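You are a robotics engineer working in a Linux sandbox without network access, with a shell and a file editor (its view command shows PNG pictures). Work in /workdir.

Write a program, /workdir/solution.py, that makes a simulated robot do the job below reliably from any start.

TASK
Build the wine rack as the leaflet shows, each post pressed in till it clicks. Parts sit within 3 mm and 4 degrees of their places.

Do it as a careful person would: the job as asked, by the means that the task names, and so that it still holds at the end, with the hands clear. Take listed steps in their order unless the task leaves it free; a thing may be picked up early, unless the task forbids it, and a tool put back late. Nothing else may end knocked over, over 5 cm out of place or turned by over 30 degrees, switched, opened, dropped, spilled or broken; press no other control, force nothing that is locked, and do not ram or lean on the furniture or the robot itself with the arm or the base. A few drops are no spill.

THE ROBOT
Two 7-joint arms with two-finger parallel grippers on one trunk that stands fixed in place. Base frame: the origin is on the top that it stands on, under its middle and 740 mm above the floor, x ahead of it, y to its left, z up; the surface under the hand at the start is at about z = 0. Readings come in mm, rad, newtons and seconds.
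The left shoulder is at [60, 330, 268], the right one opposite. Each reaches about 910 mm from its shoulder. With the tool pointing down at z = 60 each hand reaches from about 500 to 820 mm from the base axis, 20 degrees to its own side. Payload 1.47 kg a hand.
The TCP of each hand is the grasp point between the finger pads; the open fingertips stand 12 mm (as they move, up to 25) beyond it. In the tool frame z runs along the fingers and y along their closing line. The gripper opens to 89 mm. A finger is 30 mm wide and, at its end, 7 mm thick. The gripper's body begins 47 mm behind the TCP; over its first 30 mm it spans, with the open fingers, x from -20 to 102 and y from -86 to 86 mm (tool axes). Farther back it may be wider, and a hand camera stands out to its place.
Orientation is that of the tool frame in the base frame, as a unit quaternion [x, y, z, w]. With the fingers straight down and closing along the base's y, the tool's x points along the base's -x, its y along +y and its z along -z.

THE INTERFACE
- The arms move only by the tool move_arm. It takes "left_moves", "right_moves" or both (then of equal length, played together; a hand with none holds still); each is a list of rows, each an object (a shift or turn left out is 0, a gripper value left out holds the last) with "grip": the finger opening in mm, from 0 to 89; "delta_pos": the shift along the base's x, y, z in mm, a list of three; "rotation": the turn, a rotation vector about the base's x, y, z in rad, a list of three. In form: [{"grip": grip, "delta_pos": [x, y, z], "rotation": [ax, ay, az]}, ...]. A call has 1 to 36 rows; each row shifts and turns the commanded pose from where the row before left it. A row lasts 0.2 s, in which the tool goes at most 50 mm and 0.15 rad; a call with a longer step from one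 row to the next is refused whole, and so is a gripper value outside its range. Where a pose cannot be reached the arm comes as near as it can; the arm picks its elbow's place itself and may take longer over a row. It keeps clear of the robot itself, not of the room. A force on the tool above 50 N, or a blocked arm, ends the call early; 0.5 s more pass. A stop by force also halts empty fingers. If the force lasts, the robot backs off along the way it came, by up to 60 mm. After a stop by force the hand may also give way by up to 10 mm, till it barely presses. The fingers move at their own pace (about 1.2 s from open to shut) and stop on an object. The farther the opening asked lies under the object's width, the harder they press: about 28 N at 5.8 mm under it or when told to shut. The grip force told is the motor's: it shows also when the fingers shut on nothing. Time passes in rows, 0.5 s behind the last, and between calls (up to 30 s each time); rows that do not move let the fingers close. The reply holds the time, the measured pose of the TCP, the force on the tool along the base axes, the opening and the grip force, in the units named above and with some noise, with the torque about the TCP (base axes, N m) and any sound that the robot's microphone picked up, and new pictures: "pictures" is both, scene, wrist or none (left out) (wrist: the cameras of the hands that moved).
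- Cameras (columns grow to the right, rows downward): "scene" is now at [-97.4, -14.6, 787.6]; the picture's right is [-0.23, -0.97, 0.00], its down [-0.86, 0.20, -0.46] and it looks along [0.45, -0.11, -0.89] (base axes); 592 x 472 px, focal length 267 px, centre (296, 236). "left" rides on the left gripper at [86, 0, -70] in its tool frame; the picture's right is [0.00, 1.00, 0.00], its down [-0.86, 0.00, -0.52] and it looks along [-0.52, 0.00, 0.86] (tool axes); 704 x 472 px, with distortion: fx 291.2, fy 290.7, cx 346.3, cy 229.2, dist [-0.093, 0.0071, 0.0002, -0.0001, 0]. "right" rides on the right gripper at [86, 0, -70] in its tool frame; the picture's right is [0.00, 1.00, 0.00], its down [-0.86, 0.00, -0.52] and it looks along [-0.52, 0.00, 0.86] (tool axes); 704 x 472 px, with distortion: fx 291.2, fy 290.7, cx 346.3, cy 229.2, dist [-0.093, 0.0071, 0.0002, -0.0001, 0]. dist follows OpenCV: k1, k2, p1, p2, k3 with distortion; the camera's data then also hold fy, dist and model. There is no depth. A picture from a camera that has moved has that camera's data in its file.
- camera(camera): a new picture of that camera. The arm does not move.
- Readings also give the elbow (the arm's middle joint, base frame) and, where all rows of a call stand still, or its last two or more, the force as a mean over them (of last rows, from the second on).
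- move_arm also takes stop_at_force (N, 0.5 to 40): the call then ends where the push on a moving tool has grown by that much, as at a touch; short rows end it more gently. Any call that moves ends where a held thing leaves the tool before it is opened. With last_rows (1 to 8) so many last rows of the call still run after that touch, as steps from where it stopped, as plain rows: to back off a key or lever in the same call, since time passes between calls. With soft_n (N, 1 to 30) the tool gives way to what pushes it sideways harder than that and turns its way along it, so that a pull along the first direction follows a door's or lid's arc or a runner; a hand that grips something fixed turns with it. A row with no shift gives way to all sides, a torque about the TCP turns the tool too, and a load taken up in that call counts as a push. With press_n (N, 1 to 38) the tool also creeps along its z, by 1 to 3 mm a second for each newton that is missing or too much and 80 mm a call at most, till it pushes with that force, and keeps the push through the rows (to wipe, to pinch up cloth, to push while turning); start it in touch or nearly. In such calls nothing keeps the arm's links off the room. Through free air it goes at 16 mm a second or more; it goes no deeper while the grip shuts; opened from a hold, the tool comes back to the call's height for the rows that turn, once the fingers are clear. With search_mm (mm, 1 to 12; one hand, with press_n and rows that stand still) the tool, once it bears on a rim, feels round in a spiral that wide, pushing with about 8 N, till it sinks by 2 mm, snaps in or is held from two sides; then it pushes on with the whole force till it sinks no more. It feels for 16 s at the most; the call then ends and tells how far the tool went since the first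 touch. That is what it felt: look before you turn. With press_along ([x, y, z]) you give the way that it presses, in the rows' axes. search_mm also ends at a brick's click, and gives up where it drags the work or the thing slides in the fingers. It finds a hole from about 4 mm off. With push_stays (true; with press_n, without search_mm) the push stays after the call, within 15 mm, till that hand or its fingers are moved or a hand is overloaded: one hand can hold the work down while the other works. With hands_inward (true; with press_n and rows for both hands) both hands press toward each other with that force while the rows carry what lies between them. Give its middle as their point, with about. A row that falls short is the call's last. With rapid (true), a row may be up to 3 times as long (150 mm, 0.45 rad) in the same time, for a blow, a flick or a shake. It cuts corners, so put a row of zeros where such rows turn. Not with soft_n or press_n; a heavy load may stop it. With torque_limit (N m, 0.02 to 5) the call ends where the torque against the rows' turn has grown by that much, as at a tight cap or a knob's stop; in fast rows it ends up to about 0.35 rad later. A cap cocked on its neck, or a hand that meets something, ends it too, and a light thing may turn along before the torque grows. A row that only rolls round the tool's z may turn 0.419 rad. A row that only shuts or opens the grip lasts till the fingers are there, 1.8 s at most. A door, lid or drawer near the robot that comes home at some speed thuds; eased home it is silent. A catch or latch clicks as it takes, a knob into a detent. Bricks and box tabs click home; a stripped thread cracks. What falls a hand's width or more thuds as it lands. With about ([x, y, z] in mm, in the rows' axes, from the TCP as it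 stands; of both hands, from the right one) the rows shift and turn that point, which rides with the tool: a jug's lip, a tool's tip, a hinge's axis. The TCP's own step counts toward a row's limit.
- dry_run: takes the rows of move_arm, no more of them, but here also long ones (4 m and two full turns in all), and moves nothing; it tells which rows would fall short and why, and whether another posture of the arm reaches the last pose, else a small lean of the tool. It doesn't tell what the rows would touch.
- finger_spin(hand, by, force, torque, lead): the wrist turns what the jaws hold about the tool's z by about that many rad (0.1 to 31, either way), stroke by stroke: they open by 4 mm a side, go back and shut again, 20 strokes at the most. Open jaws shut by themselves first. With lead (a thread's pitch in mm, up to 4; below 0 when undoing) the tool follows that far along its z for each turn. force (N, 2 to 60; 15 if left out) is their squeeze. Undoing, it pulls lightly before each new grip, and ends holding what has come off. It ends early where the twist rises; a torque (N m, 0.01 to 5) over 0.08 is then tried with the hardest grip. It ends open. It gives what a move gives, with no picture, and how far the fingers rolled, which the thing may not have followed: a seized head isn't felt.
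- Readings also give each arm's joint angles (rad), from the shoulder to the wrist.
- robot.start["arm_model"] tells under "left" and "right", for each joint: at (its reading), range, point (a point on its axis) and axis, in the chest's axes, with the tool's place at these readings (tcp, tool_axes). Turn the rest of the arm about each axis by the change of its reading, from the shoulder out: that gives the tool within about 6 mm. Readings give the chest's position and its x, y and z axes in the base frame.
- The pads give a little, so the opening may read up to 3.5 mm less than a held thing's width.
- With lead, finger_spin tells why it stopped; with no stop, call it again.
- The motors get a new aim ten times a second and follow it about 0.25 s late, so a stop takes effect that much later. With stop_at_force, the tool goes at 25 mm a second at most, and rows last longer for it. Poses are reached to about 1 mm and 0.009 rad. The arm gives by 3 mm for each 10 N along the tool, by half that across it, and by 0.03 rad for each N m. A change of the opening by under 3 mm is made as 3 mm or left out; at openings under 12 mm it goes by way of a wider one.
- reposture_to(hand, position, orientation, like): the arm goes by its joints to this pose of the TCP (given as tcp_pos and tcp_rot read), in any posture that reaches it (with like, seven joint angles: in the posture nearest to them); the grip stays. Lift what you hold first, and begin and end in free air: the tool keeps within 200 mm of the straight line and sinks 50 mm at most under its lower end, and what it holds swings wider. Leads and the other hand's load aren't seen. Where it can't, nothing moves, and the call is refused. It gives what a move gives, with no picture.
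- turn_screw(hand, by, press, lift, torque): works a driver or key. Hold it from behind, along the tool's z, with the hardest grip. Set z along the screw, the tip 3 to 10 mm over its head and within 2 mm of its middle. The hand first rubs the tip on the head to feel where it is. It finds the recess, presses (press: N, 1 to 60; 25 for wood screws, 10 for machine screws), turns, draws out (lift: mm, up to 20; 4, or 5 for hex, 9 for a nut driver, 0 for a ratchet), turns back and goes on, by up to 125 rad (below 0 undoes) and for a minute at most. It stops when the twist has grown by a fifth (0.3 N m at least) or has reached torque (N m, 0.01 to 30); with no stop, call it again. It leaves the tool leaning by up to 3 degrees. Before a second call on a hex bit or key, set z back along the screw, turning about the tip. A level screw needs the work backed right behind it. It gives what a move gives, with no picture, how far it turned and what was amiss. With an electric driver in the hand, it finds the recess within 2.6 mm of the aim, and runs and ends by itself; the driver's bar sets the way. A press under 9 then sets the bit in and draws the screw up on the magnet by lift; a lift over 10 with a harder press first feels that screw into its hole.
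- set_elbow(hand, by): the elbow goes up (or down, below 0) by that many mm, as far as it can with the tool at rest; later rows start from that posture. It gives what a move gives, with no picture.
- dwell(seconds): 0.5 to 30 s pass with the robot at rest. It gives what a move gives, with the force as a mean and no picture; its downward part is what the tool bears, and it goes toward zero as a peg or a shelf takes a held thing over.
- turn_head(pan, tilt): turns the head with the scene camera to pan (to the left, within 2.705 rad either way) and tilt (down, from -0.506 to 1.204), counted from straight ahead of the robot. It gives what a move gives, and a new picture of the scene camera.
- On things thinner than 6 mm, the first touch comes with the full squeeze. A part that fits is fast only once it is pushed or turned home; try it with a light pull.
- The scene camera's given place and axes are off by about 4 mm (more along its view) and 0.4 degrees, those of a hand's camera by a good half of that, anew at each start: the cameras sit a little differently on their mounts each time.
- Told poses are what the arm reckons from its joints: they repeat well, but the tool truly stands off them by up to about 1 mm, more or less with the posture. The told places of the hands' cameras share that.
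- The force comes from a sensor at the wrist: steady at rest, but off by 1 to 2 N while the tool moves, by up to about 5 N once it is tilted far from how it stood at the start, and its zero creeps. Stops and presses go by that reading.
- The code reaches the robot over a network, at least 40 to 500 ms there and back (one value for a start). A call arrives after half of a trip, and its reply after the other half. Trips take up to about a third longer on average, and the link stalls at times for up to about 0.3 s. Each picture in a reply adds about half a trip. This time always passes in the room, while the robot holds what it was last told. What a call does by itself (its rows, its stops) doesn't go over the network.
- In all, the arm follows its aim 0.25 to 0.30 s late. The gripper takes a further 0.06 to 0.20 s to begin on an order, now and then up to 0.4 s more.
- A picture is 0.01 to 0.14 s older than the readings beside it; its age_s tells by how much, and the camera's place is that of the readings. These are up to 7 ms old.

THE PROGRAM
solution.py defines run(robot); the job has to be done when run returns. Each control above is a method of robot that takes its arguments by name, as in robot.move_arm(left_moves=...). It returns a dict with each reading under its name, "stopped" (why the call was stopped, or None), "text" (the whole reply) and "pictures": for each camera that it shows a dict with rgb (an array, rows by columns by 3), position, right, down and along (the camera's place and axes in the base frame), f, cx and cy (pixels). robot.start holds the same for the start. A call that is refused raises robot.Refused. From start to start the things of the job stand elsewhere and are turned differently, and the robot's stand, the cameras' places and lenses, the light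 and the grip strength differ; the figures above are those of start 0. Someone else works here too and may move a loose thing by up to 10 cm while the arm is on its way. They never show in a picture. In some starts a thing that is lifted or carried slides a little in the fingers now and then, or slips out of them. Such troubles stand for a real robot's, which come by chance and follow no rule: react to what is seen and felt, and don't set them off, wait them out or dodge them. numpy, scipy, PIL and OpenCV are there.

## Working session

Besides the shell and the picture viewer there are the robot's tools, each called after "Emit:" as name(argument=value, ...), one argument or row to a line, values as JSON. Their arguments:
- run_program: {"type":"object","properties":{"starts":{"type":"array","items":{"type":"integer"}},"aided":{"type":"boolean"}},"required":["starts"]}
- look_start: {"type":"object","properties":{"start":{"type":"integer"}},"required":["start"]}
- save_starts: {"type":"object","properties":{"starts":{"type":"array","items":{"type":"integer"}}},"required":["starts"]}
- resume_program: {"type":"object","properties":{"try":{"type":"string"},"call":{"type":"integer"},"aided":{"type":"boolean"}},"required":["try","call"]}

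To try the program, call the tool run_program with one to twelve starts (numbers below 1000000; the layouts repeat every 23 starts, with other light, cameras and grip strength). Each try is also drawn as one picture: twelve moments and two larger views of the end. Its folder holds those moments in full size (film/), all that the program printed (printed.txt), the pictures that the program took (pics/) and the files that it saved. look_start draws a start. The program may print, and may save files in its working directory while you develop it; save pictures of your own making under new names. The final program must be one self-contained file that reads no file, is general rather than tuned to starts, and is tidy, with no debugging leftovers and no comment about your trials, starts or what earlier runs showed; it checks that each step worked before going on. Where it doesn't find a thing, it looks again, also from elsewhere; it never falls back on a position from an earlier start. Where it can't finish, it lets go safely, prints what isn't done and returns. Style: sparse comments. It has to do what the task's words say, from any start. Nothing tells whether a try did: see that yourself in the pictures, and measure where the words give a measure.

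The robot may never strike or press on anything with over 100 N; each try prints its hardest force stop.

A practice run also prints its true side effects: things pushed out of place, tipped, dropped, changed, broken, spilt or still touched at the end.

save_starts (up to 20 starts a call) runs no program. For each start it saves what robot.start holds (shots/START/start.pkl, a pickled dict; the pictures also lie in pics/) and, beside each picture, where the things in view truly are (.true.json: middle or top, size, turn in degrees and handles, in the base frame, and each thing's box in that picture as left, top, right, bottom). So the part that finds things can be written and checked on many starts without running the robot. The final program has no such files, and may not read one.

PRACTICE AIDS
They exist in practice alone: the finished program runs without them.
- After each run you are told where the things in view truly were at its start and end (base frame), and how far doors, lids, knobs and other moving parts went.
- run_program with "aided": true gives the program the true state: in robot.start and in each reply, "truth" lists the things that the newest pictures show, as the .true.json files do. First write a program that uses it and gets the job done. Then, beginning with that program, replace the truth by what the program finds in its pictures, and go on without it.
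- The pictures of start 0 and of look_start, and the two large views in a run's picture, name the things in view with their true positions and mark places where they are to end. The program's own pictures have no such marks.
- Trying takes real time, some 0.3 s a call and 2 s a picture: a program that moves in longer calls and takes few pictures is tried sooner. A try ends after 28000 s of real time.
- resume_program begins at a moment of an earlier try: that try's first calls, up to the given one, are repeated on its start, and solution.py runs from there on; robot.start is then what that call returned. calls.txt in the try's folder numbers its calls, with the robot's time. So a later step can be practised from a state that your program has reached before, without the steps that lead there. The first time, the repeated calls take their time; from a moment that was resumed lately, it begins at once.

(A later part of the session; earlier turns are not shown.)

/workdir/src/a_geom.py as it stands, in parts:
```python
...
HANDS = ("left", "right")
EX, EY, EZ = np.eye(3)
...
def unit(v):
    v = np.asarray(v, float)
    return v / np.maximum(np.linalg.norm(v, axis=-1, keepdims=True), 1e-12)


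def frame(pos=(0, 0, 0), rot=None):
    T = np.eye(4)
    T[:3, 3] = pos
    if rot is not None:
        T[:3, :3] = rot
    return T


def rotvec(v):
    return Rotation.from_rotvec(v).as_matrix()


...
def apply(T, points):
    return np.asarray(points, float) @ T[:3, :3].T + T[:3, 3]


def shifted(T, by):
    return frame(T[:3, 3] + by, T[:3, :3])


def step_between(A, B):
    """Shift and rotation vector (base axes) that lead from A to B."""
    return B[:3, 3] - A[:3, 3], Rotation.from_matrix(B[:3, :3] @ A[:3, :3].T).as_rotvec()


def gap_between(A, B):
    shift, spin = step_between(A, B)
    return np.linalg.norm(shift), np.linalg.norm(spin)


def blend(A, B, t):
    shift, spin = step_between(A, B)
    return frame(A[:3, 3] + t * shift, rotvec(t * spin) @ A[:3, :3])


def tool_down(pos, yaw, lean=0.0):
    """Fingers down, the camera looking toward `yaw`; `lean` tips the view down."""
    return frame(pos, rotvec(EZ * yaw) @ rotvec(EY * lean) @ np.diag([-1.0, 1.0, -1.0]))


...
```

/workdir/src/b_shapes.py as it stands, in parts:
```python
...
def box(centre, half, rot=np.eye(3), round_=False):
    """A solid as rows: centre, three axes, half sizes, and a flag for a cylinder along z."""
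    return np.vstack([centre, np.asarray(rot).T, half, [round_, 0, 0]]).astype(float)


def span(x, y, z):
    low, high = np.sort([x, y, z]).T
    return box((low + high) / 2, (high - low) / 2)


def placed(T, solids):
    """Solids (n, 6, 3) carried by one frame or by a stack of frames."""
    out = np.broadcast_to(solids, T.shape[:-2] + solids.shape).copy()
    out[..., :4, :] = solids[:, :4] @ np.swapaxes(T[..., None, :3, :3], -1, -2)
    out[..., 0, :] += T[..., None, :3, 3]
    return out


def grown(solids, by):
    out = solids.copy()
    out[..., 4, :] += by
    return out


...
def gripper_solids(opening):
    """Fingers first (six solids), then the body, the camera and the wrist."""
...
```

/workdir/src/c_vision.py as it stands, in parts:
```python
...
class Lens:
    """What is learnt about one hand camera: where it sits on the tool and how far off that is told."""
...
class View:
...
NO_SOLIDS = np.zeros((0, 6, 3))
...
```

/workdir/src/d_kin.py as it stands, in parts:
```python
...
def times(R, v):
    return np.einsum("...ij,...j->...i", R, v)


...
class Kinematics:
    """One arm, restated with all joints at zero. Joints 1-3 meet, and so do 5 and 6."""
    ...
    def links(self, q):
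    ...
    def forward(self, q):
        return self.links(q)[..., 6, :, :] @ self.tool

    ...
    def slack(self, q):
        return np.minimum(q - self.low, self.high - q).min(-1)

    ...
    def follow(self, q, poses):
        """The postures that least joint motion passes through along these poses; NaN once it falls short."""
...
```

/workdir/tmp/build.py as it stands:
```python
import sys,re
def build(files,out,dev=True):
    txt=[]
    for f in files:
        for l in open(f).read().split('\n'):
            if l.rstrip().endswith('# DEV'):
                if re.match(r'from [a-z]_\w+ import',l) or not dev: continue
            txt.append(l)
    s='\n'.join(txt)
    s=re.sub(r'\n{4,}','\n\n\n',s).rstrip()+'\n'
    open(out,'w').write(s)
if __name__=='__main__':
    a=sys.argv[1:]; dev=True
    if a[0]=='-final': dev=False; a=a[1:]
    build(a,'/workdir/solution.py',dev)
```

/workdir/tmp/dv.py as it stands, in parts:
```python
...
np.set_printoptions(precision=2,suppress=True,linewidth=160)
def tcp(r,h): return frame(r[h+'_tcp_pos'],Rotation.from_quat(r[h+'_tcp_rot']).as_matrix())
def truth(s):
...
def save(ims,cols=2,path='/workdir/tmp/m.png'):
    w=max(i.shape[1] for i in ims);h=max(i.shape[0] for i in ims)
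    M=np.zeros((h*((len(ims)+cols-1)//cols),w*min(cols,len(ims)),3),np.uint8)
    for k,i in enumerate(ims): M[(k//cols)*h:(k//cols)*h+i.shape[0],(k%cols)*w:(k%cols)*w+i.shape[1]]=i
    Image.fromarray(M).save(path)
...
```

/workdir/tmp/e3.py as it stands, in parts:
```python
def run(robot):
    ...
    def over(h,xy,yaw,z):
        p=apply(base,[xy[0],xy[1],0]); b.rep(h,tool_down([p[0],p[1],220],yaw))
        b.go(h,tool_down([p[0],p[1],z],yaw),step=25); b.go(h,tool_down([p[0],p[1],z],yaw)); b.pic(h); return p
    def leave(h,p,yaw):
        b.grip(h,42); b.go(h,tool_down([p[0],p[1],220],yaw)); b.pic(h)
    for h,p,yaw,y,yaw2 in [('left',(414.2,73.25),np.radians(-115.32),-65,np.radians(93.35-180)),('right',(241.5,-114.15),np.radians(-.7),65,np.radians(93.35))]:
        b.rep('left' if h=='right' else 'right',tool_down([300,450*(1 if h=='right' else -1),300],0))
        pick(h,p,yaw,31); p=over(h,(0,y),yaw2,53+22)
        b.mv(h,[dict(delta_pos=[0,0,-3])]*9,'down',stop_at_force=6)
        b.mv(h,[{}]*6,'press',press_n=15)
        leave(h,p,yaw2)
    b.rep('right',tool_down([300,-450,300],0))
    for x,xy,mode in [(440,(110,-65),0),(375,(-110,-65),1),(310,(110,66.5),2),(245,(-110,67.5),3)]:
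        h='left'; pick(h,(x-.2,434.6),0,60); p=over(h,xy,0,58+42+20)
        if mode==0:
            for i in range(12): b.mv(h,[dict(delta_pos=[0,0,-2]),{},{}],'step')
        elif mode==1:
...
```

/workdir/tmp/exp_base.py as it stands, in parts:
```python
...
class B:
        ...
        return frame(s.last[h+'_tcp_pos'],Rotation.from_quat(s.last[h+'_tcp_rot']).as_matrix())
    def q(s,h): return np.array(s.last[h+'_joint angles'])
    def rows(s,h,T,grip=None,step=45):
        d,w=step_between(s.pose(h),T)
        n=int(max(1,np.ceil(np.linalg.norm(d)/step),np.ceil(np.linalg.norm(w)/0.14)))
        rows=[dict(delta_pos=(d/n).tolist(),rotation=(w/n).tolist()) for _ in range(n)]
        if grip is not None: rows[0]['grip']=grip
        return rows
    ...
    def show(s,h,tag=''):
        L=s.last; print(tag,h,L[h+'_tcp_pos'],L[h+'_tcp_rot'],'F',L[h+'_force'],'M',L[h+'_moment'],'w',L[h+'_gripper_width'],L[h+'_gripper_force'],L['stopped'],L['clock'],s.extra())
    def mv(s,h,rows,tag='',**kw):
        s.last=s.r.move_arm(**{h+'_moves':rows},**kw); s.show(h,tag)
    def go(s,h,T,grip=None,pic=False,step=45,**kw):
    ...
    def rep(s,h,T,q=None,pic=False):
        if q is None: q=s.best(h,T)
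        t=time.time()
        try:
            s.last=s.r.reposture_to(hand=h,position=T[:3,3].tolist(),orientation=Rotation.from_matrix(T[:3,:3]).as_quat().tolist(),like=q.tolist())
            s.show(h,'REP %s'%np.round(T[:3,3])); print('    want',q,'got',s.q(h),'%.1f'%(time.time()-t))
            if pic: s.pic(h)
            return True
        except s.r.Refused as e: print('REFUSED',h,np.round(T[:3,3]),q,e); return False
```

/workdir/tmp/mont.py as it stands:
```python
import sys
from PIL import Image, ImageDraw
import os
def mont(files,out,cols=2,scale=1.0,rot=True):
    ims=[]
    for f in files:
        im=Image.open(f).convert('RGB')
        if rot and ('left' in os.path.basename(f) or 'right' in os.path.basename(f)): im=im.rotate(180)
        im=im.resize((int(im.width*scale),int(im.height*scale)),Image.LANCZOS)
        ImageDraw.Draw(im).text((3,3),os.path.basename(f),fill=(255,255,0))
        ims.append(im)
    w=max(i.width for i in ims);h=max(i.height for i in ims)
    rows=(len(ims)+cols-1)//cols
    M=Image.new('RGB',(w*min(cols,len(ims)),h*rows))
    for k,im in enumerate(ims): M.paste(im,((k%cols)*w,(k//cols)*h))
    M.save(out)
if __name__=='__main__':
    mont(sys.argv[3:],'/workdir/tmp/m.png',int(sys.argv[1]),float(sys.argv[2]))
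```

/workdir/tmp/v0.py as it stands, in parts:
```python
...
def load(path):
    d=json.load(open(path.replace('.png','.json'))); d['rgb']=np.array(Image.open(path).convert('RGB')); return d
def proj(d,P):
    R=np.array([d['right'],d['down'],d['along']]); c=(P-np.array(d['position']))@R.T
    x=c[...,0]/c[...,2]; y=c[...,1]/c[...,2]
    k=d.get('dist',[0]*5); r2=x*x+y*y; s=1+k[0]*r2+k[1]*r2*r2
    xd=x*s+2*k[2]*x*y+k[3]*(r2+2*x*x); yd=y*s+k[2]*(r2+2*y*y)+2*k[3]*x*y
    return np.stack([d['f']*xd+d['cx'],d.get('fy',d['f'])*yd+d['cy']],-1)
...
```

View /workdir/start0/pics/000_scene.png

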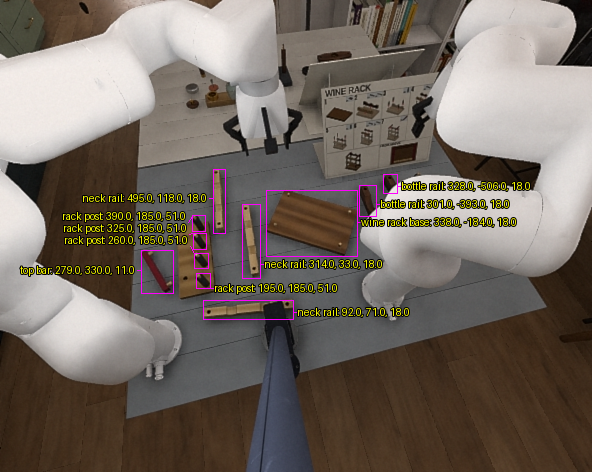

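View /workdir/tmp/leaf.png

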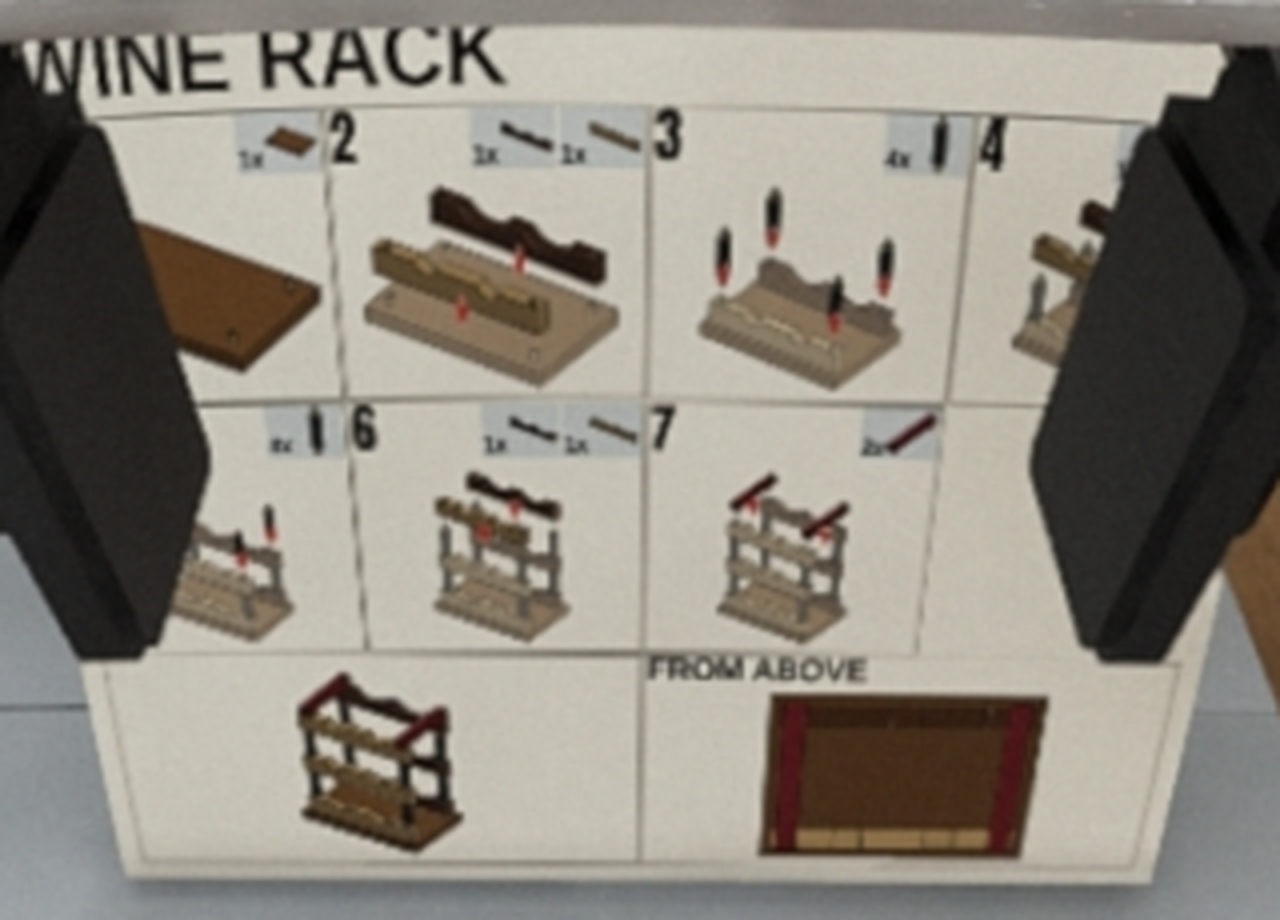

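```bash
cd /workdir && cat > tmp/armfit.py <<'EOF'
from dv import *
from d_kin import *
import v0
d=pickle.load(open('/workdir/shots/1/start.pkl','rb'))
chest=frame(d['chest position'],np.array(d['chest axes']).T)
for h in HANDS:
    K=Kinematics(d['arm_model'][h],chest); print(h); print(K.points-K.shoulder); print(K.axes); print(K.tool); print(K.low,K.high)
# silhouette carving of each link from all scene pictures
EOF
cd tmp && python armfit.py; cd ..; python tmp/mont.py 3 1.0 shots/{1,2,18,21,13,5}/pics/000_scene.png; grep -n "thud\|left the tool" runs/006_start1/printed.txt | cut -c1-400
```

```text
left
[[  -0.      0.      0.  ]
 [   0.      0.      0.  ]
 [   0.04   -0.    293.06]
 [  52.54    0.    293.01]
 [ -24.96    0.07  635.52]
 [ -24.96    0.07  635.52]
 [-100.89    0.04  732.49]]
[[ 0.  0. -1.]
 [ 0.  1. -0.]
 [-0.  0. -1.]
 [ 0.  1. -0.]
 [-0. -0. -1.]
 [ 0.  1. -0.]
 [-0. -0. -1.]]
[[  -1.     -0.      0.    -40.75]
 [   0.     -1.      0.    330.26]
 [   0.      0.      1.   1150.39]
 [   0.      0.      0.      1.  ]]
[-3.05 -2.02 -3.05 -0.05 -3.05 -1.66 -3.05] [3.05 2.06 3.05 3.16 3.05 3.11 3.05]
right
[[  -0.      0.      0.  ]
 [   0.      0.      0.  ]
 [  -0.     -0.05  293.05]
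 [  52.5    -0.02  293.03]
 [ -25.01   -0.04  635.5 ]
 [ -25.01   -0.04  635.5 ]
 [-100.99   -0.    732.47]]
[[ 0.  0.  1.]
 [ 0.  1.  0.]
 [-0. -0.  1.]
 [ 0.  1.  0.]
 [-0. -0.  1.]
 [ 0.  1.  0.]
 [-0. -0.  1.]]
[[  -1.     -0.     -0.    -41.01]
 [   0.     -1.     -0.   -329.86]
 [  -0.     -0.      1.   1150.37]
 [   0.      0.      0.      1.  ]]
[-3.05 -2.02 -3.05 -0.05 -3.05 -1.66 -3.05] [3.05 2.06 3.05 3.16 3.05 3.11 3.05]
44:GO [292.4 194.3 120. ] left [337.5, 270.0, 151.4] [0.001, 1.0, 0.002, 0.002] F [-0.1, -0.1, 0.2] M [0.02, -0.01, 0.01] w 0.0 20.6 stopped in row 9 (left hand): the held thing left the tool; the commanded pose is now the measured one 70.6 ['heard: thud', 'stopped in row 9 (left hand): the held thing left the tool; the commanded pose is now the measured one']
```

View /workdir/tmp/m.png

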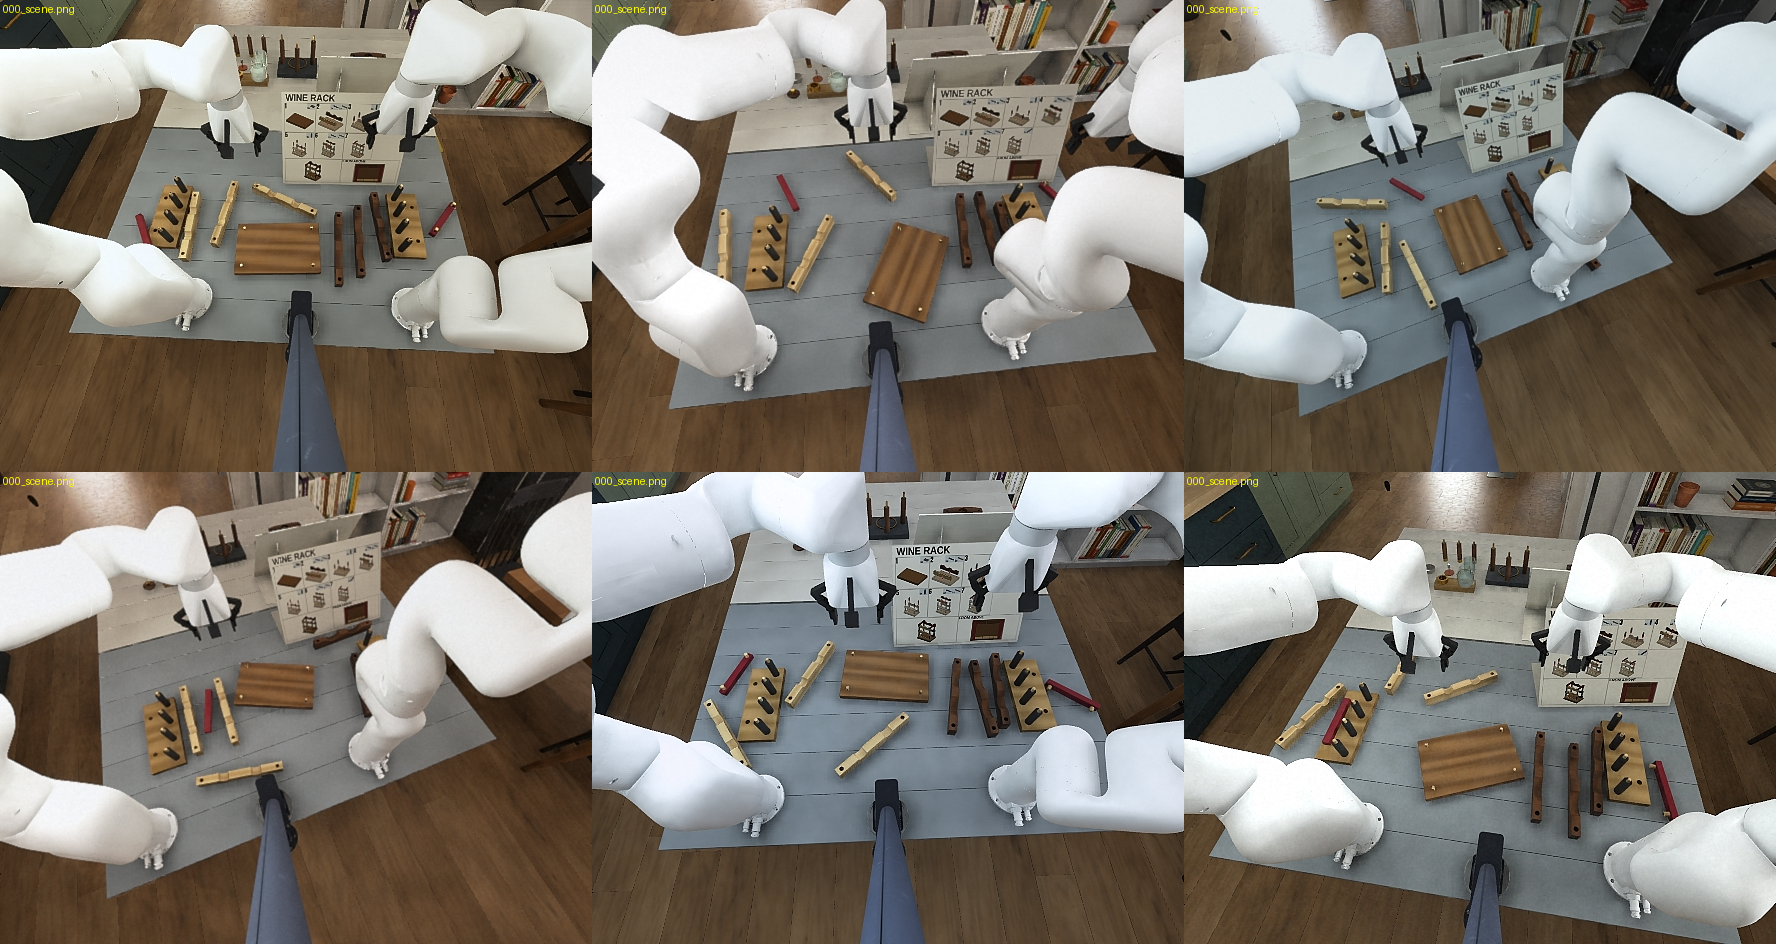

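```bash
cd /workdir/tmp && cat > armfit.py <<'EOF'
from dv import *
from d_kin import *
import v0
R=[]
grid=np.stack(np.meshgrid(np.arange(-200,161,5.),np.arange(-140,141,5.),np.arange(-270,800,5.),indexing='ij'),-1)
zr={-1:(-270,-60),0:(-160,110),1:(-110,260),2:(130,400),3:(190,520),4:(400,730),5:(550,760)}
out={k:np.zeros(grid.shape[:3],int) for k in zr}; n={k:np.zeros(grid.shape[:3],int) for k in zr}
for s in range(23):
    d=pickle.load(open(f'/workdir/shots/{s}/start.pkl','rb'))
    chest=frame(d['chest position'],np.array(d['chest axes']).T)
    p=d['pictures']['scene']; im=cv2.GaussianBlur(p['rgb'].astype(np.float32),(0,0),.8)
    tab=np.median(v0.proj(p,np.array([[x,y,0.] for x in (20,100,150) for y in (-150,150,-100,100)])).round().astype(int)@[1,im.shape[1]] ,0)
    u=v0.proj(p,np.array([[x,y,0.] for x in (20,100,150) for y in (-150,150,-100,100)])).round().astype(int)
    tab=np.median(im[u[:,1],u[:,0]],0)
    r=im/tab; notarm=(r.mean(-1)<1.06)|(r[...,0]/r[...,2]>1.35)
    for h in HANDS:
        K=Kinematics(d['arm_model'][h],chest); L=K.links(np.array(d[h+'_joint angles']))
        for k,(a,b) in zr.items():
            sel=(grid[0,0,:,2]>=a)&(grid[0,0,:,2]<=b)
            P=grid[:,:,sel]+K.shoulder
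            if k>=0: P=apply(L[k],P)
            uv=np.round(v0.proj(p,P)).astype(int); ok=(uv[...,0]>=0)&(uv[...,0]<im.shape[1])&(uv[...,1]>=0)&(uv[...,1]<im.shape[0])&((P-p['position'])@p['along']>20)
            uv[~ok]=0
            out[k][:,:,sel]+=ok&notarm[uv[...,1],uv[...,0]]; n[k][:,:,sel]+=ok
import cv2
tiles=[]
for k,(a,b) in zr.items():
    f=np.where(n[k]>=5,out[k]/np.maximum(n[k],1),1)
    for axn,lab in ((1,'x'),(0,'y')):
        m=f.min(axn).T[::-1]
        im=cv2.applyColorMap(np.clip(255-m*255*3,0,255).astype(np.uint8),cv2.COLORMAP_HOT)
        im=cv2.resize(im,None,fx=5,fy=5,interpolation=cv2.INTER_NEAREST)
        o=200 if lab=='x' else 140
        for g in range(-200,200,50):
            if 0<=g+o+2<im.shape[1]: im[::3,g+o+2]=(255,120,0) if g else (0,255,0)
        for g in range(-250,800,50):
            im[795-g+2,::3]=(255,120,0); cv2.putText(im,str(g),(0,795-g),0,.4,(0,255,0))
        im=im[max(0,795-b):795-a]; im=im.copy(); cv2.putText(im,f'L{k+1} {lab}',(40,15),0,.6,(0,255,255),2)
        tiles.append(im[...,::-1])
save(tiles[:8],4,'m0.png'); save(tiles[8:],4,'m1.png')
save(tiles,5)
EOF
python armfit.py
```

```text
(no output)
```

View /workdir/tmp/m.png

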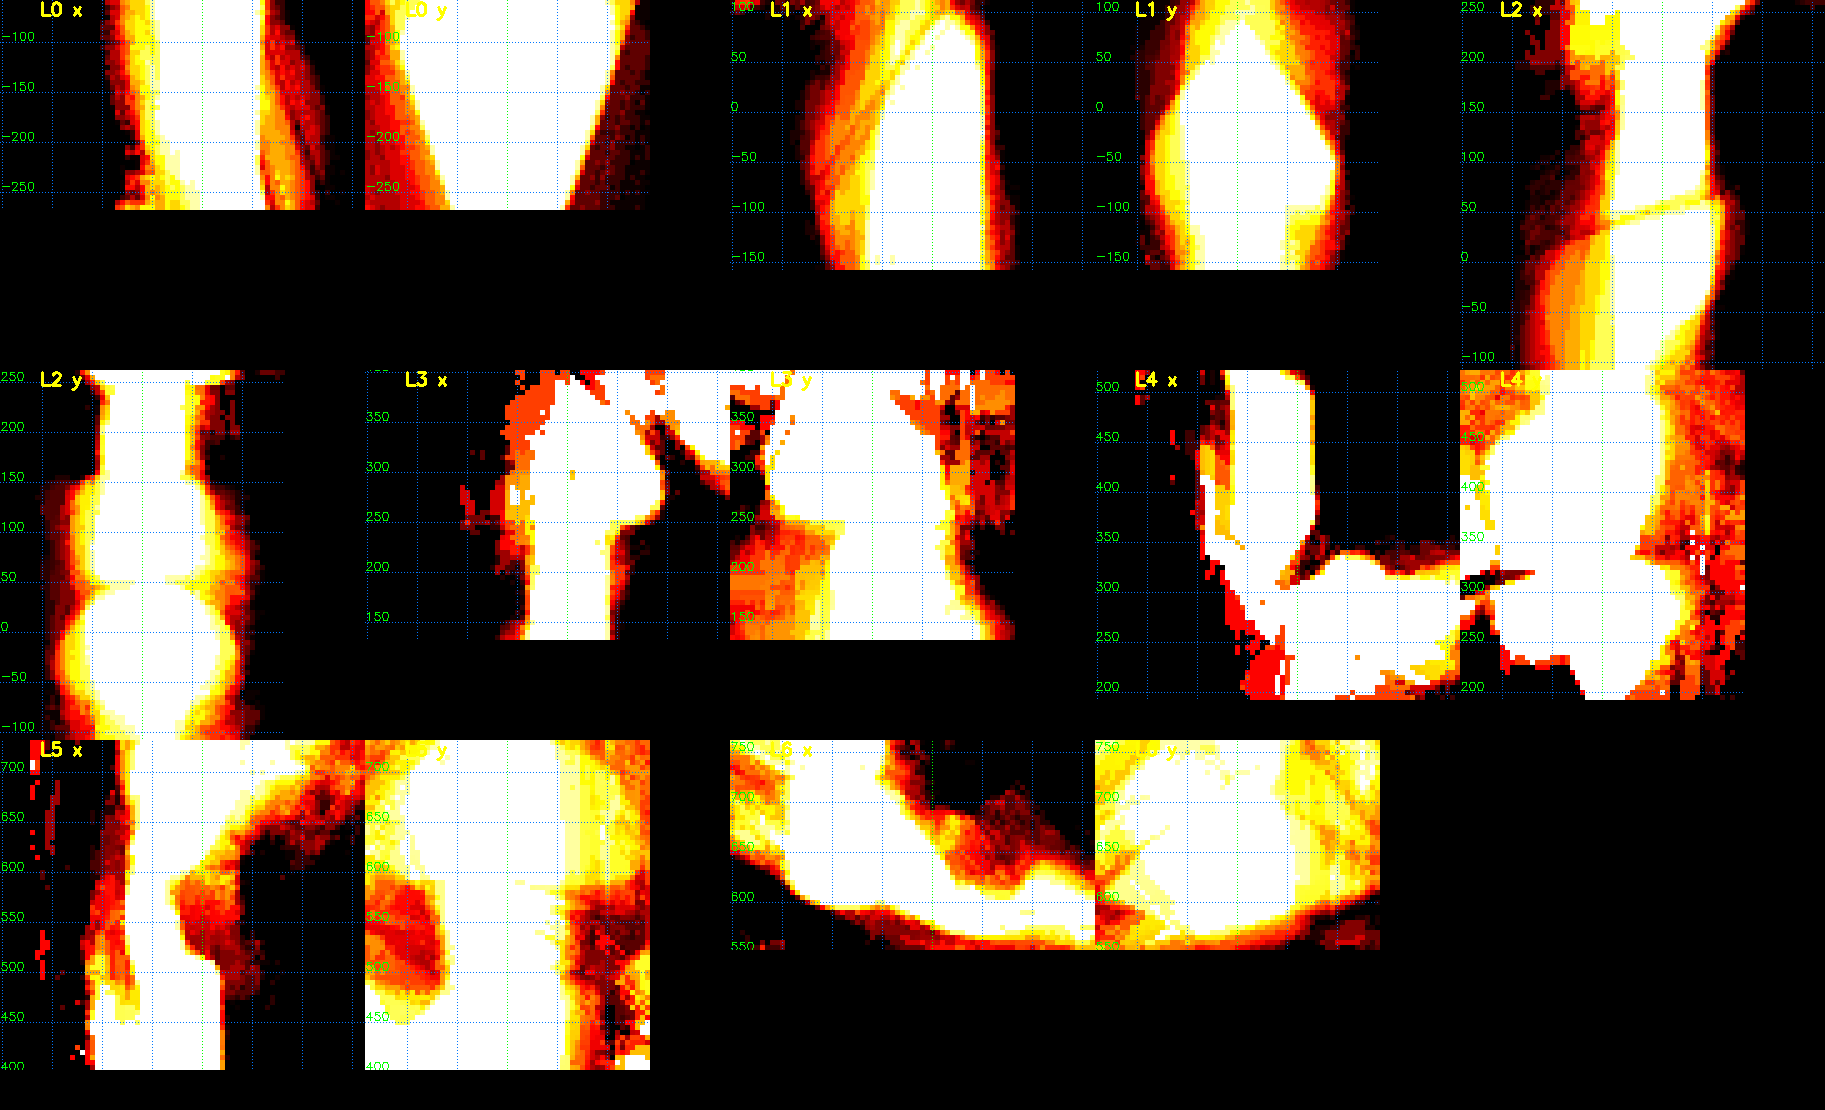

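```bash
cd /workdir && cat > src/e_arm.py <<'EOF'
from c_vision import *  # DEV
from d_kin import *  # DEV


# ---------------------------------------------------------------- clearances

def extent(solids):
    return (np.abs(solids[..., 1:4, :]) * solids[..., 4, :, None]).sum(-2)


def nearest_in(solids, points):
    """The nearest point of each box, or of each cylinder's axis."""
    half = solids[:, 4] * np.where(solids[:, 5, :1] > 0, EZ, 1)
    local = np.clip(times(solids[:, 1:4], points - solids[:, 0]), -half, half)
    return solids[:, 0] + (local[:, :, None] * solids[:, 1:4]).sum(1)


def gaps(a, b):
    """A lower bound on the distance of each pair of solids, below zero where they overlap."""
    on_b = nearest_in(b, nearest_in(a, nearest_in(b, a[:, 0])))
    crossed = np.cross(a[:, 1:4, None], b[:, None, 1:4]).reshape(-1, 9, 3)
    normals = np.concatenate([a[:, 1:4], b[:, 1:4], crossed, (on_b - nearest_in(a, on_b))[:, None]], 1)
    normals = unit(normals + 1e-6 * EZ)
    gap = np.abs(times(normals, b[:, 0] - a[:, 0]))
    for solids in (a, b):
        x, y, z = np.moveaxis(np.abs(normals @ np.swapaxes(solids[:, 1:4], 1, 2)) * solids[:, None, 4], -1, 0)
        gap -= z + np.where(solids[:, 5, :1] > 0, np.hypot(x, y), x + y)
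    return gap.max(1)


def clearance(movers, others, cap=30.0):
    """The least gap, up to `cap`, from each set of movers (n, m, 6, 3) to the other solids."""
    apart = (np.abs(movers[:, :, None, 0] - others[..., None, :, 0, :])
             - extent(movers)[:, :, None] - extent(others)[..., None, :, :])
    n, i, j = np.nonzero((apart < cap).all(-1))
    least = np.full(len(movers), float(cap))
    np.minimum.at(least, n, gaps(movers[n, i], others[j] if others.ndim == 3 else others[n, j]))
    return least


def slab_below(height):
    return span((-2000, 2000), (-2000, 2000), (-100, height))[None]


ALONG_Y = rotvec(EX * np.pi / 2)
POLE = np.array([box([0, 0, 45], [52, 52, 47], round_=True), span((-45, 58), (-28, 28), (0, 175)),
                 span((-35, 35), (-28, 28), (0, 700)), span((-150, 35), (-70, 70), (690, 860))])
LIMBS = [(0, span((-50, 50), (-92, 92), (-112, 0))), (0, box([0, 0, 0], [55, 55, 92], ALONG_Y, True)),
         (1, span((-48, 48), (-88, 88), (0, 140))), (1, box([0, 0, 190], [46, 46, 55], round_=True)),
         (2, span((-44, 55), (-85, 85), (215, 315))), (2, box([52, 0, 293], [50, 50, 100], ALONG_Y, True)),
         (3, span((-68, 30), (-90, 90), (285, 400))), (3, box([-25, 0, 455], [46, 46, 60], round_=True)),
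         (4, span((-63, 8), (-72, 72), (515, 675))), (5, span((-142, 10), (-55, 55), (593, 680)))]


# ---------------------------------------------------------------- one arm

class Arm:
    """An arm's state, its solids and its ways through free air."""

    def __init__(self, name, start):
        self.name, self.side = name, 1 if name == "left" else -1
        chest = frame(start["chest position"], np.array(start["chest axes"]).T)
        self.kin = Kinematics(start["arm_model"][name], chest)
        at_shoulder = frame(self.kin.shoulder)
        self.limbs = [(joint, placed(at_shoulder, solid[None])) for joint, solid in LIMBS]
        self.column = placed(at_shoulder, np.array([box([0, 0, -190], [65, 65, 80], round_=True),
                                                    span((-110, 0), (-30, 30), (-270, -200))]))
        self.lens = Lens()
        self.held, self.in_hand = None, np.eye(4)
        self.read(start)

    def read(self, reply):
        self.pose = frame(reply[self.name + "_tcp_pos"], Rotation.from_quat(reply[self.name + "_tcp_rot"]).as_matrix())
        self.q = np.array(reply[self.name + "_joint angles"], float)
        self.force = np.array(reply[self.name + "_force"], float)
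        self.opening = max(float(reply[self.name + "_gripper_width"]), 0.0)
        if self.held:
            self.held.pose = self.pose @ self.in_hand

    def hand(self, opening=None):
        """The gripper's solids in the tool frame, with those of what it holds first."""
        load = placed(self.in_hand, self.held.shape.solids) if self.held else NO_SOLIDS
        return np.concatenate([load, gripper_solids(self.opening if opening is None else opening)])

    def solids_at(self, postures, hand):
        links = self.kin.links(postures)
        limbs = np.concatenate([placed(links[:, joint], solid) for joint, solid in self.limbs], 1)
        return limbs, placed(links[:, 6] @ self.kin.tool, hand)

    def solids(self):
        limbs, hand = self.solids_at(self.q[None], self.hand())
        return np.concatenate([self.column, limbs[0], hand[0]])

    def own_room(self, limbs, hand, cap=30.0):
        far = np.concatenate([limbs[:, 8:], hand], 1)
        return np.min([clearance(far, self.column, cap), clearance(far, limbs[:, :4], cap),
                       clearance(hand[:, :-1], limbs[:, 4:9], cap) + 10], 0)

    def room(self, postures, hand, obstacles, cap=30.0):
        limbs, hand = self.solids_at(postures, hand)
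        return np.minimum(clearance(np.concatenate([limbs[:, 2:], hand], 1), obstacles, cap), self.own_room(limbs, hand, cap))

    def awkwardness(self, postures):
        """Low for postures with the elbow up, the wrist unfolded and every joint far from its ends."""
        elbow = self.kin.links(postures)[..., 3, :, :] @ np.append(self.kin.points[3], 1)
        return (6 * np.maximum(0.45 - self.kin.slack(postures), 0) + np.maximum(500 - elbow[..., 2], 0) / 150
                + 2 * np.maximum(0.35 - postures[..., 5], 0) + 4 * np.maximum(0.75 - postures[..., 3], 0)
                + 0.25 * np.abs(postures[..., [2, 4]]).sum(-1))

    def stance(self, poses, hand, obstacles, near=None):
        """The best posture at the first pose from which the arm can follow the others, and its cost."""
        postures = self.kin.postures(poses[-1])
        postures = postures[self.kin.slack(postures) > 0.06]
        if not len(postures):
            return None, np.inf
        travel = np.abs(postures - (self.q if near is None else near))
        cost = self.awkwardness(postures) + 0.25 * travel.max(1) + 0.05 * travel.sum(1)
        order = np.argsort(cost)
        for batch in (order[:12], order[12:200:4]):
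            if not len(batch):
                break
            paths = self.kin.follow(postures[batch], poses[::-1])
            good = (self.kin.slack(np.nan_to_num(paths, nan=9.0)) > 0.06).all(1)
            paths, batch = paths[good], batch[good]
            if not len(batch):
                continue
            ends = paths[:, [0, -1]].reshape(-1, 7)
            limbs, at_hand = self.solids_at(ends, hand)
            room = np.minimum(clearance(limbs[:, 2:], obstacles, 40), self.own_room(limbs, at_hand, 40)).reshape(-1, 2).min(1)
            total = (cost[batch] + self.awkwardness(paths[:, -1]) - self.awkwardness(paths[:, 0]) / 2
                     + np.where(room > 6, (40 - room) / 20, np.inf))
            if np.isfinite(total.min()):
                return paths[total.argmin(), -1], total.min()
        return None, np.inf

    def route(self, goal, obstacles, random):
        """Postures joined by straight lines in joint space that lead to the goal through free air."""
        hand, ends = self.hand(), np.array([self.q, goal])
        tight = np.minimum(self.room(ends, hand, obstacles) - 3, 18)

        def free(a, b):
            line = np.linspace(a, b, 2 + int(np.abs(b - a) @ JOINT_SWEEP / 25))
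            away = np.abs(line[:, None] - ends) @ JOINT_SWEEP
            need = np.minimum((tight + 0.03 * np.maximum(away - 60, 0)).min(1), 18)
            return all((self.room(line[k::4], hand, obstacles, 20) >= need[k::4]).all() for k in (2, 0, 1, 3) if k < len(line))

        if free(*ends):
            return [goal]
        trees = [[(ends[0], None)], [(ends[1], None)]]
        for attempt in range(400):
            spread = 0.25 + attempt / 200
            via = np.average(ends, 0, random.random(2) + 1e-6) + spread * random.normal(size=7)
            via = np.clip(via, self.kin.low + 0.15, self.kin.high - 0.15)
            if self.room(via[None], hand, obstacles, 20)[0] < 20:
                continue
            nodes = []
            for tree in trees:
                parent = min(tree, key=lambda node: np.abs(node[0] - via) @ JOINT_SWEEP)
                if free(parent[0], via):
                    tree.append((via, parent))
                    nodes.append(tree[-1])
            if len(nodes) == 2:
                path = lineage(nodes[0])[::-1] + lineage(nodes[1])[1:]
                way, at = [], 0
                while at < len(path) - 1:
                    at = next(k for k in range(len(path) - 1, at, -1) if k == at + 1 or free(path[at], path[k]))
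                    way.append(path[at])
                return way
        return None

    def stride(self, goal):
        """The farthest posture toward the goal that the robot will go to along the straight joint line."""
        for share in (1, 0.5, 0.33, 0.2, 0.1):
            line = np.linspace(self.q, self.q + share * (goal - self.q), 13)
            points = self.kin.forward(line)[:, :3, 3]
            off = np.linalg.norm(points - np.linspace(points[0], points[-1], 13), axis=1).max()
            if off < 130 and points[:, 2].min() > points[[0, -1], 2].min() - 30 and np.abs(line[-1] - self.q).max() < 2.6:
                break
        return line[-1]


JOINT_SWEEP = np.array([600, 650, 450, 550, 280, 300, 120])


def lineage(node):
    return [node[0]] + (lineage(node[1]) if node[1] else [])
EOF
cat > src/f_rig.py <<'EOF'
from e_arm import *  # DEV


# ---------------------------------------------------------------- the robot and what it knows of the table

class Setback(Exception):
    """A step did not go as planned."""


class Dropped(Setback):
    pass


FLOOR = 45.0
UNSURVEYED = np.array([span((530, 1200), (-900, 900), (0, 420)), slab_below(150)[0]])


class Rig:
    def __init__(self, robot):
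        self.robot = robot
        self.arms = [Arm(name, robot.start) for name in HANDS]
        self.parts, self.scenery = [], UNSURVEYED
        self.random = np.random.default_rng(0)
        self.sounds = []

    def other(self, arm):
        return self.arms[arm is self.arms[0]]

    def solids(self, without=()):
        """The solids of all parts that no hand holds."""
        skip = [*without, *(arm.held for arm in self.arms)]
        return np.concatenate([NO_SOLIDS] + [part.solids for part in self.parts if part not in skip])

    def obstacles(self, arm, without=(), parked=False):
        other = self.other(arm)
        partner = other.solids()[:4] if parked else other.solids()
        return np.concatenate([self.solids(without), self.scenery, POLE, grown(partner, 8), slab_below(0)])

    def call(self, control, **arguments):
        try:
            reply = getattr(self.robot, control)(**arguments)
        except self.robot.Refused as refusal:
            raise Setback(f"{control} was refused: {refusal}") from None
        trace(control, arguments, reply)  # DEV
        self.sounds += [line[6:].strip() for line in reply["text"].splitlines() if line.startswith("heard:")]
        for arm in self.arms:
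            arm.read(reply)
        for arm in self.arms:
            if arm.held and arm.opening < 14:
                part, arm.held = arm.held, None
                part.lost = True
                raise Dropped(f"the {part.kind} slipped out of the {arm.name} hand")
        return reply

    def rows(self, arm, rows, **options):
        return self.call("move_arm", **{arm.name + "_moves": rows}, **options)

    def move(self, arm, goal, pace=40.0, **options):
        """A straight move of the tool at `pace` mm a row; tells whether a touch stopped it."""
        shift, spin = step_between(arm.pose, goal)
        count = math.ceil(max(np.linalg.norm(shift) / pace, np.linalg.norm(spin) / 0.12, 1))
        row = {"delta_pos": (shift / count).tolist(), "rotation": (spin / count).tolist()}
        for done in range(0, count, 36):
            if self.rows(arm, [row] * min(36, count - done), **options)["stopped"]:
                return True
        return False

    def settle(self, arm, goal, within=0.35):
        for _ in range(4):
            shift, spin = gap_between(arm.pose, goal)
            if shift < within and spin < within / 90:
                break
            self.move(arm, goal, 15)

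    def grip(self, arm, opening):
        self.rows(arm, [{"grip": float(opening)}])

    def travel(self, arm, posture):
        """Takes the arm by its joints to the posture, around everything that is known."""
        for _ in range(12):
            obstacles = np.concatenate([self.obstacles(arm), slab_below(FLOOR)])
            way = arm.route(posture, obstacles, self.random)
            if way is None:
                break
            for via in way:
                for _ in range(6):
                    step = arm.stride(via)
                    pose = arm.kin.forward(step)
                    self.call("reposture_to", hand=arm.name, position=pose[:3, 3].tolist(), like=step.tolist(),
                              orientation=Rotation.from_matrix(pose[:3, :3]).as_quat().tolist())
                    astray = np.abs(arm.q - step).max() > 0.3
                    if astray or np.allclose(step, via):
                        break
                if astray:
                    break
            if gap_between(arm.pose, arm.kin.forward(posture))[0] < 10 and np.abs(arm.q - posture).max() < 0.6:
                return
        raise Setback(f"the {arm.name} arm found no free way")

    def go_to(self, arm, poses):
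        """Travels to the handiest of these tool poses; tells whether any was in reach."""
        obstacles, hand = self.obstacles(arm), arm.hand()
        poses = np.array(poses)
        poses = poses[clearance(placed(poses, hand), obstacles) > 15]
        stances = [arm.stance([pose], hand, obstacles) for pose in poses]
        posture, cost = min(stances, key=lambda stance: stance[1], default=(None, np.inf))
        if posture is not None:
            self.travel(arm, posture)
        return posture is not None

    def park(self, arm):
        rest = tool_down([130, arm.side * 640, 400], arm.side * np.pi / 2)
        if gap_between(arm.pose, rest)[0] > 30 and not self.go_to(arm, [rest]):
            raise Setback(f"the {arm.name} arm can't be parked")

    def look(self, arm):
        picture = self.robot.camera(camera=arm.name)["pictures"][arm.name]
        view = View(picture, arm.lens, arm.pose, arm.opening)
        view.blockers = np.concatenate([arm.solids()[:11], self.other(arm).solids(), POLE])
        keep_picture(self, arm, picture, view)  # DEV
        return view
EOF
cat > src/z_dev.py <<'EOF'
import pickle, time  # DEV
np.set_printoptions(precision=2, suppress=True, linewidth=200)  # DEV
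SHOTS, CALLS, T0 = [], [0], time.time()  # DEV


def trace(control, arguments, reply):  # DEV
    CALLS[0] += 1  # DEV
    h = arguments.get("hand") or ("left" if "left_moves" in arguments else "right")  # DEV
    rows = arguments.get(h + "_moves", [])  # DEV
    opts = {k: v for k, v in arguments.items() if k not in ("hand", "position", "orientation", "like", "left_moves", "right_moves")}  # DEV
    extra = [l for l in reply["text"].split("\n") if not l.startswith(("left_", "right_", "chest", "head", "clock", "left joints", "right joints"))]  # DEV
    what = "rep dq %.2f" % np.abs(np.array(arguments["like"]) - reply[h + "_joint angles"]).max() if "like" in arguments else "%d rows %s %s" % (len(rows), np.round(np.sum([r.get("delta_pos", [0, 0, 0]) for r in rows], 0), 1), rows[0].get("grip", "") if rows else "")  # DEV
    print("   #%d t=%.0f/%.0f %s %s %s -> %s F%s w%.1f %s" % (CALLS[0], reply["clock"], time.time() - T0, h, what, opts or "", reply[h + "_tcp_pos"], reply[h + "_force"], reply[h + "_gripper_width"], extra or ""))  # DEV


def keep_picture(rig, arm, picture, view):  # DEV
    CALLS[0] += 1  # DEV
    meta = {k: v for k, v in picture.items() if k != "rgb"}  # DEV
    view.number = CALLS[0]  # DEV
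    SHOTS.append(dict(n=CALLS[0], hand=arm.name, meta=meta, pose=arm.pose, opening=arm.opening, blockers=view.blockers, error=arm.lens.error, parts=[(p.kind, p.pose, p is arm.held) for p in rig.parts]))  # DEV
    pickle.dump(SHOTS, open("shots.pkl", "wb"))  # DEV
EOF
cat > tmp/fake.py <<'EOF'
from dv import *
from f_rig import *
import f_rig
f_rig.trace=lambda *a:None; f_rig.keep_picture=lambda *a:None
class Fake:
    class Refused(Exception): pass
    def __init__(s,n):
        s.start=pickle.load(open(f'/workdir/shots/{n%23}/start.pkl','rb')); s.state=dict(s.start); s.t=0; s.n=0
        chest=frame(s.start['chest position'],np.array(s.start['chest axes']).T)
        s.K={h:Kinematics(s.start['arm_model'][h],chest) for h in HANDS}; s.state['stopped']=None
    def put(s,h,q):
        T=s.K[h].forward(q); s.state.update({h+'_joint angles':list(q),h+'_tcp_pos':list(T[:3,3]),h+'_tcp_rot':list(Rotation.from_matrix(T[:3,:3]).as_quat()),'text':''}); s.n+=1; return dict(s.state)
    def reposture_to(s,hand,position,orientation,like):
        s.t+=.8+1.2*np.abs(np.array(like)-s.state[hand+'_joint angles']).max(); return s.put(hand,np.array(like))
    def move_arm(s,left_moves=None,right_moves=None,**kw):
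        h='left' if left_moves else 'right'; q=np.array(s.state[h+'_joint angles']); T=s.K[h].forward(q); P=[]
        for r in left_moves or right_moves:
            T=frame(T[:3,3]+r.get('delta_pos',[0,0,0]),rotvec(r.get('rotation',[0,0,0]))@T[:3,:3]); P.append(T)
            if 'grip' in r: s.state[h+'_gripper_width']=max(r['grip'],22)
        s.t+=.5+.2*len(P); q=s.K[h].follow(q,P)[-1]; assert np.isfinite(q).all() and s.K[h].slack(q)>0
        return s.put(h,q)
EOF
cat > tmp/t1.py <<'EOF'
from fake import *
ST=[((300,640),90,.35),((200,600),180,.35),((330,330),90,.3),((380,280),0,.25),((330,150),-90,.3),((230,110),180,.3)]
def cam_pose(x,y,z,yaw,lean):
    T=tool_down([0,0,0],yaw,lean); return shifted(T,np.array([x,y,z])-apply(T,[86,0,-70]))
for s in range(0,23,3):
    f=Fake(s); r=Rig(f); t=time.time()
    for a in r.arms:
        r.move(a,tool_down([min(a.pose[0,3],400),a.pose[1,3],330],0))
    r.park(r.arms[1]); out=[]
    for a in r.arms:
        for (x,y),yaw,lean in ST[::-1]:
            n=f.n; ok=r.go_to(a,[cam_pose(x,a.side*y,400,a.side*np.radians(yaw),lean)]); out.append((int(ok),f.n-n))
            if s==0: print(a.name,x,y,yaw,ok,a.q)
        r.park(a)
        if s==0: print(a.q)
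    print(s,out,'%.1f robot %.1f cpu'%(f.t,time.time()-t))
EOF
cd tmp && python t1.py
```

```text
left 230 110 180 True [ 1.53 -0.92 -0.08  2.55 -0.36  1.48  1.51]
left 330 150 -90 True [ 0.84 -0.21  0.02  2.02 -0.19  1.57  2.45]
left 380 280 0 True [-1.7  -0.95  1.16  1.8   0.72  1.96  2.54]
left 330 330 90 True [-0.37 -0.61 -0.06  2.36  0.24  1.52 -2.02]
left 200 600 180 True [-1.05 -0.8  -0.36  2.49  0.08  1.33 -1.33]
left 300 640 90 True [-1.47  0.13  0.42  1.65  0.12  1.67 -2.62]
[-0.46 -0.65 -0.56  2.   -0.33  1.71 -2.54]
right 230 110 180 True [ 1.67 -0.93 -0.17  2.54 -0.43  1.52  1.59]
right 330 150 -90 True [ 0.84 -0.21  0.02  2.02 -0.19  1.57  2.45]
right 380 280 0 True [-1.7  -0.95  1.16  1.8   0.72  1.96  2.54]
right 330 330 90 True [-0.37 -0.61 -0.06  2.36  0.24  1.52 -2.02]
right 200 600 180 True [-1.05 -0.8  -0.36  2.49  0.08  1.33 -1.33]
right 300 640 90 True [-1.47  0.13  0.42  1.65  0.12  1.67 -2.62]
[-0.46 -0.65 -0.56  2.   -0.33  1.71 -2.54]
0 [(1, 2), (1, 1), (1, 2), (1, 3), (1, 1), (1, 1), (1, 2), (1, 1), (1, 3), (1, 2), (1, 1), (1, 1)] 63.9 robot 0.5 cpu
3 [(1, 2), (1, 1), (1, 2), (1, 3), (1, 1), (1, 1), (1, 2), (1, 1), (1, 3), (1, 2), (1, 1), (1, 1)] 60.0 robot 0.5 cpu
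6 [(1, 2), (1, 1), (1, 2), (1, 3), (1, 1), (1, 1), (1, 2), (1, 1), (1, 3), (1, 2), (1, 1), (1, 1)] 61.1 robot 0.5 cpu
9 [(1, 2), (1, 1), (1, 2), (1, 3), (1, 1), (1, 1), (1, 2), (1, 1), (1, 3), (1, 2), (1, 1), (1, 1)] 64.9 robot 0.5 cpu
12 [(1, 2), (1, 1), (1, 2), (1, 3), (1, 1), (1, 1), (1, 2), (1, 1), (1, 3), (1, 2), (1, 1), (1, 1)] 59.3 robot 0.5 cpu
15 [(1, 2), (1, 1), (1, 2), (1, 3), (1, 1), (1, 1), (1, 2), (1, 1), (1, 3), (1, 2), (1, 1), (1, 1)] 59.4 robot 0.5 cpu
18 [(1, 2), (1, 1), (1, 2), (1, 3), (1, 1), (1, 1), (1, 2), (1, 1), (1, 3), (1, 2), (1, 1), (1, 1)] 63.8 robot 0.5 cpu
21 [(1, 3), (1, 1), (1, 2), (1, 3), (1, 1), (1, 1), (1, 2), (1, 1), (1, 3), (1, 2), (1, 1), (1, 1)] 64.3 robot 0.5 cpu
```

```bash
cd /workdir && cat > tmp/e4.py <<'EOF'
ST=[((400,220),-40,.25),((330,150),-90,.3),((230,110),180,.3),((200,600),180,.35),((300,640),90,.35),((380,400),60,.3)]
def cam_pose(x,y,z,yaw,lean):
    T=tool_down([0,0,0],yaw,lean); return shifted(T,np.array([x,y,z])-apply(T,[86,0,-70]))
def survey(r):
    for a in r.arms:
        r.move(a,tool_down([min(a.pose[0,3],400),a.pose[1,3],330],0))
    r.park(r.arms[1])
    for a in r.arms:
        for (x,y),yaw,lean in ST:
            if r.go_to(a,[cam_pose(x,a.side*y,400,a.side*np.radians(yaw),lean)]): r.look(a)
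        r.park(a)
def rows_to(A,B,n):
    d,w=step_between(A,B); return [dict(delta_pos=(d/n).tolist(),rotation=(w/n).tolist())]*n
def run(robot):
    r=Rig(robot); survey(r)
    L,R=r.arms
    r.grip(L,22); r.grip(R,44)
    for name,za,zb,off in [('opposite',[0,-1,0],[0,1,0],55),('square',[0,-.7071,-.7071],[0,.7071,-.7071],45)]:
        c=np.array([330,0,330.])
        A=frame(c-EX*off/2-8*np.array(za),np.array([-EX,np.cross(za,-EX),za]).T); B=frame(c+EX*off/2-8*np.array(zb),np.array([EX,np.cross(zb,EX),zb]).T)
        B0=shifted(B,-120*B[:3,2])
        print(name,r.go_to(L,[A]),r.go_to(R,[B0]))
        r.settle(L,A); r.settle(R,B0)
        for dx in (0,-10,-20,-30,-45,20):
            G=shifted(B,dx*EX); rows=rows_to(B0,shifted(B0,dx*EX),1)+rows_to(shifted(B0,dx*EX),G,24)
            print(dx,'gap',clearance(placed(G[None],R.hand()),L.solids()),robot.dry_run(right_moves=rows)['text'])
        r.move(R,B,20,stop_at_force=8); r.look(R); r.look(L); robot.camera(camera='scene')
        r.move(R,B0); r.park(R); r.park(L)
    r.scenery=NO_SOLIDS
    # own body: where does the robot refuse?
    for yaw in (0,1.57,3.14,-1.57):
        for z in (60,):
            A=tool_down([330,400,200],yaw)
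            r.scenery=UNSURVEYED
            if not r.go_to(L,[A]): continue
            for goal in ([330,400,z],):
                for end in ([120,350,z],[150,480,z],[150,250,z]):
                    B=tool_down(goal,yaw); C=tool_down(end,yaw)
                    P=[blend(A,B,t) for t in np.linspace(0,1,5)[1:]]+[blend(B,C,t) for t in np.linspace(0,1,31)[1:]]
                    Q=L.kin.follow(L.q,P); ok=np.isfinite(Q).all(1); room=np.full(len(Q),np.nan)
                    room[ok]=L.own_room(*L.solids_at(Q[ok],L.hand()),60)
                    print('yaw',yaw,end,robot.dry_run(left_moves=rows_to(A,B,4)+rows_to(B,C,30))['text'][:330]); print('  room',np.round(room).tolist()); print('  slack',np.round(L.kin.slack(Q),2).tolist())
EOF
python tmp/build.py src/{a_geom,b_shapes,c_vision,d_kin,e_arm,f_rig,z_dev}.py tmp/e4.py
```

```text
(no output)
```

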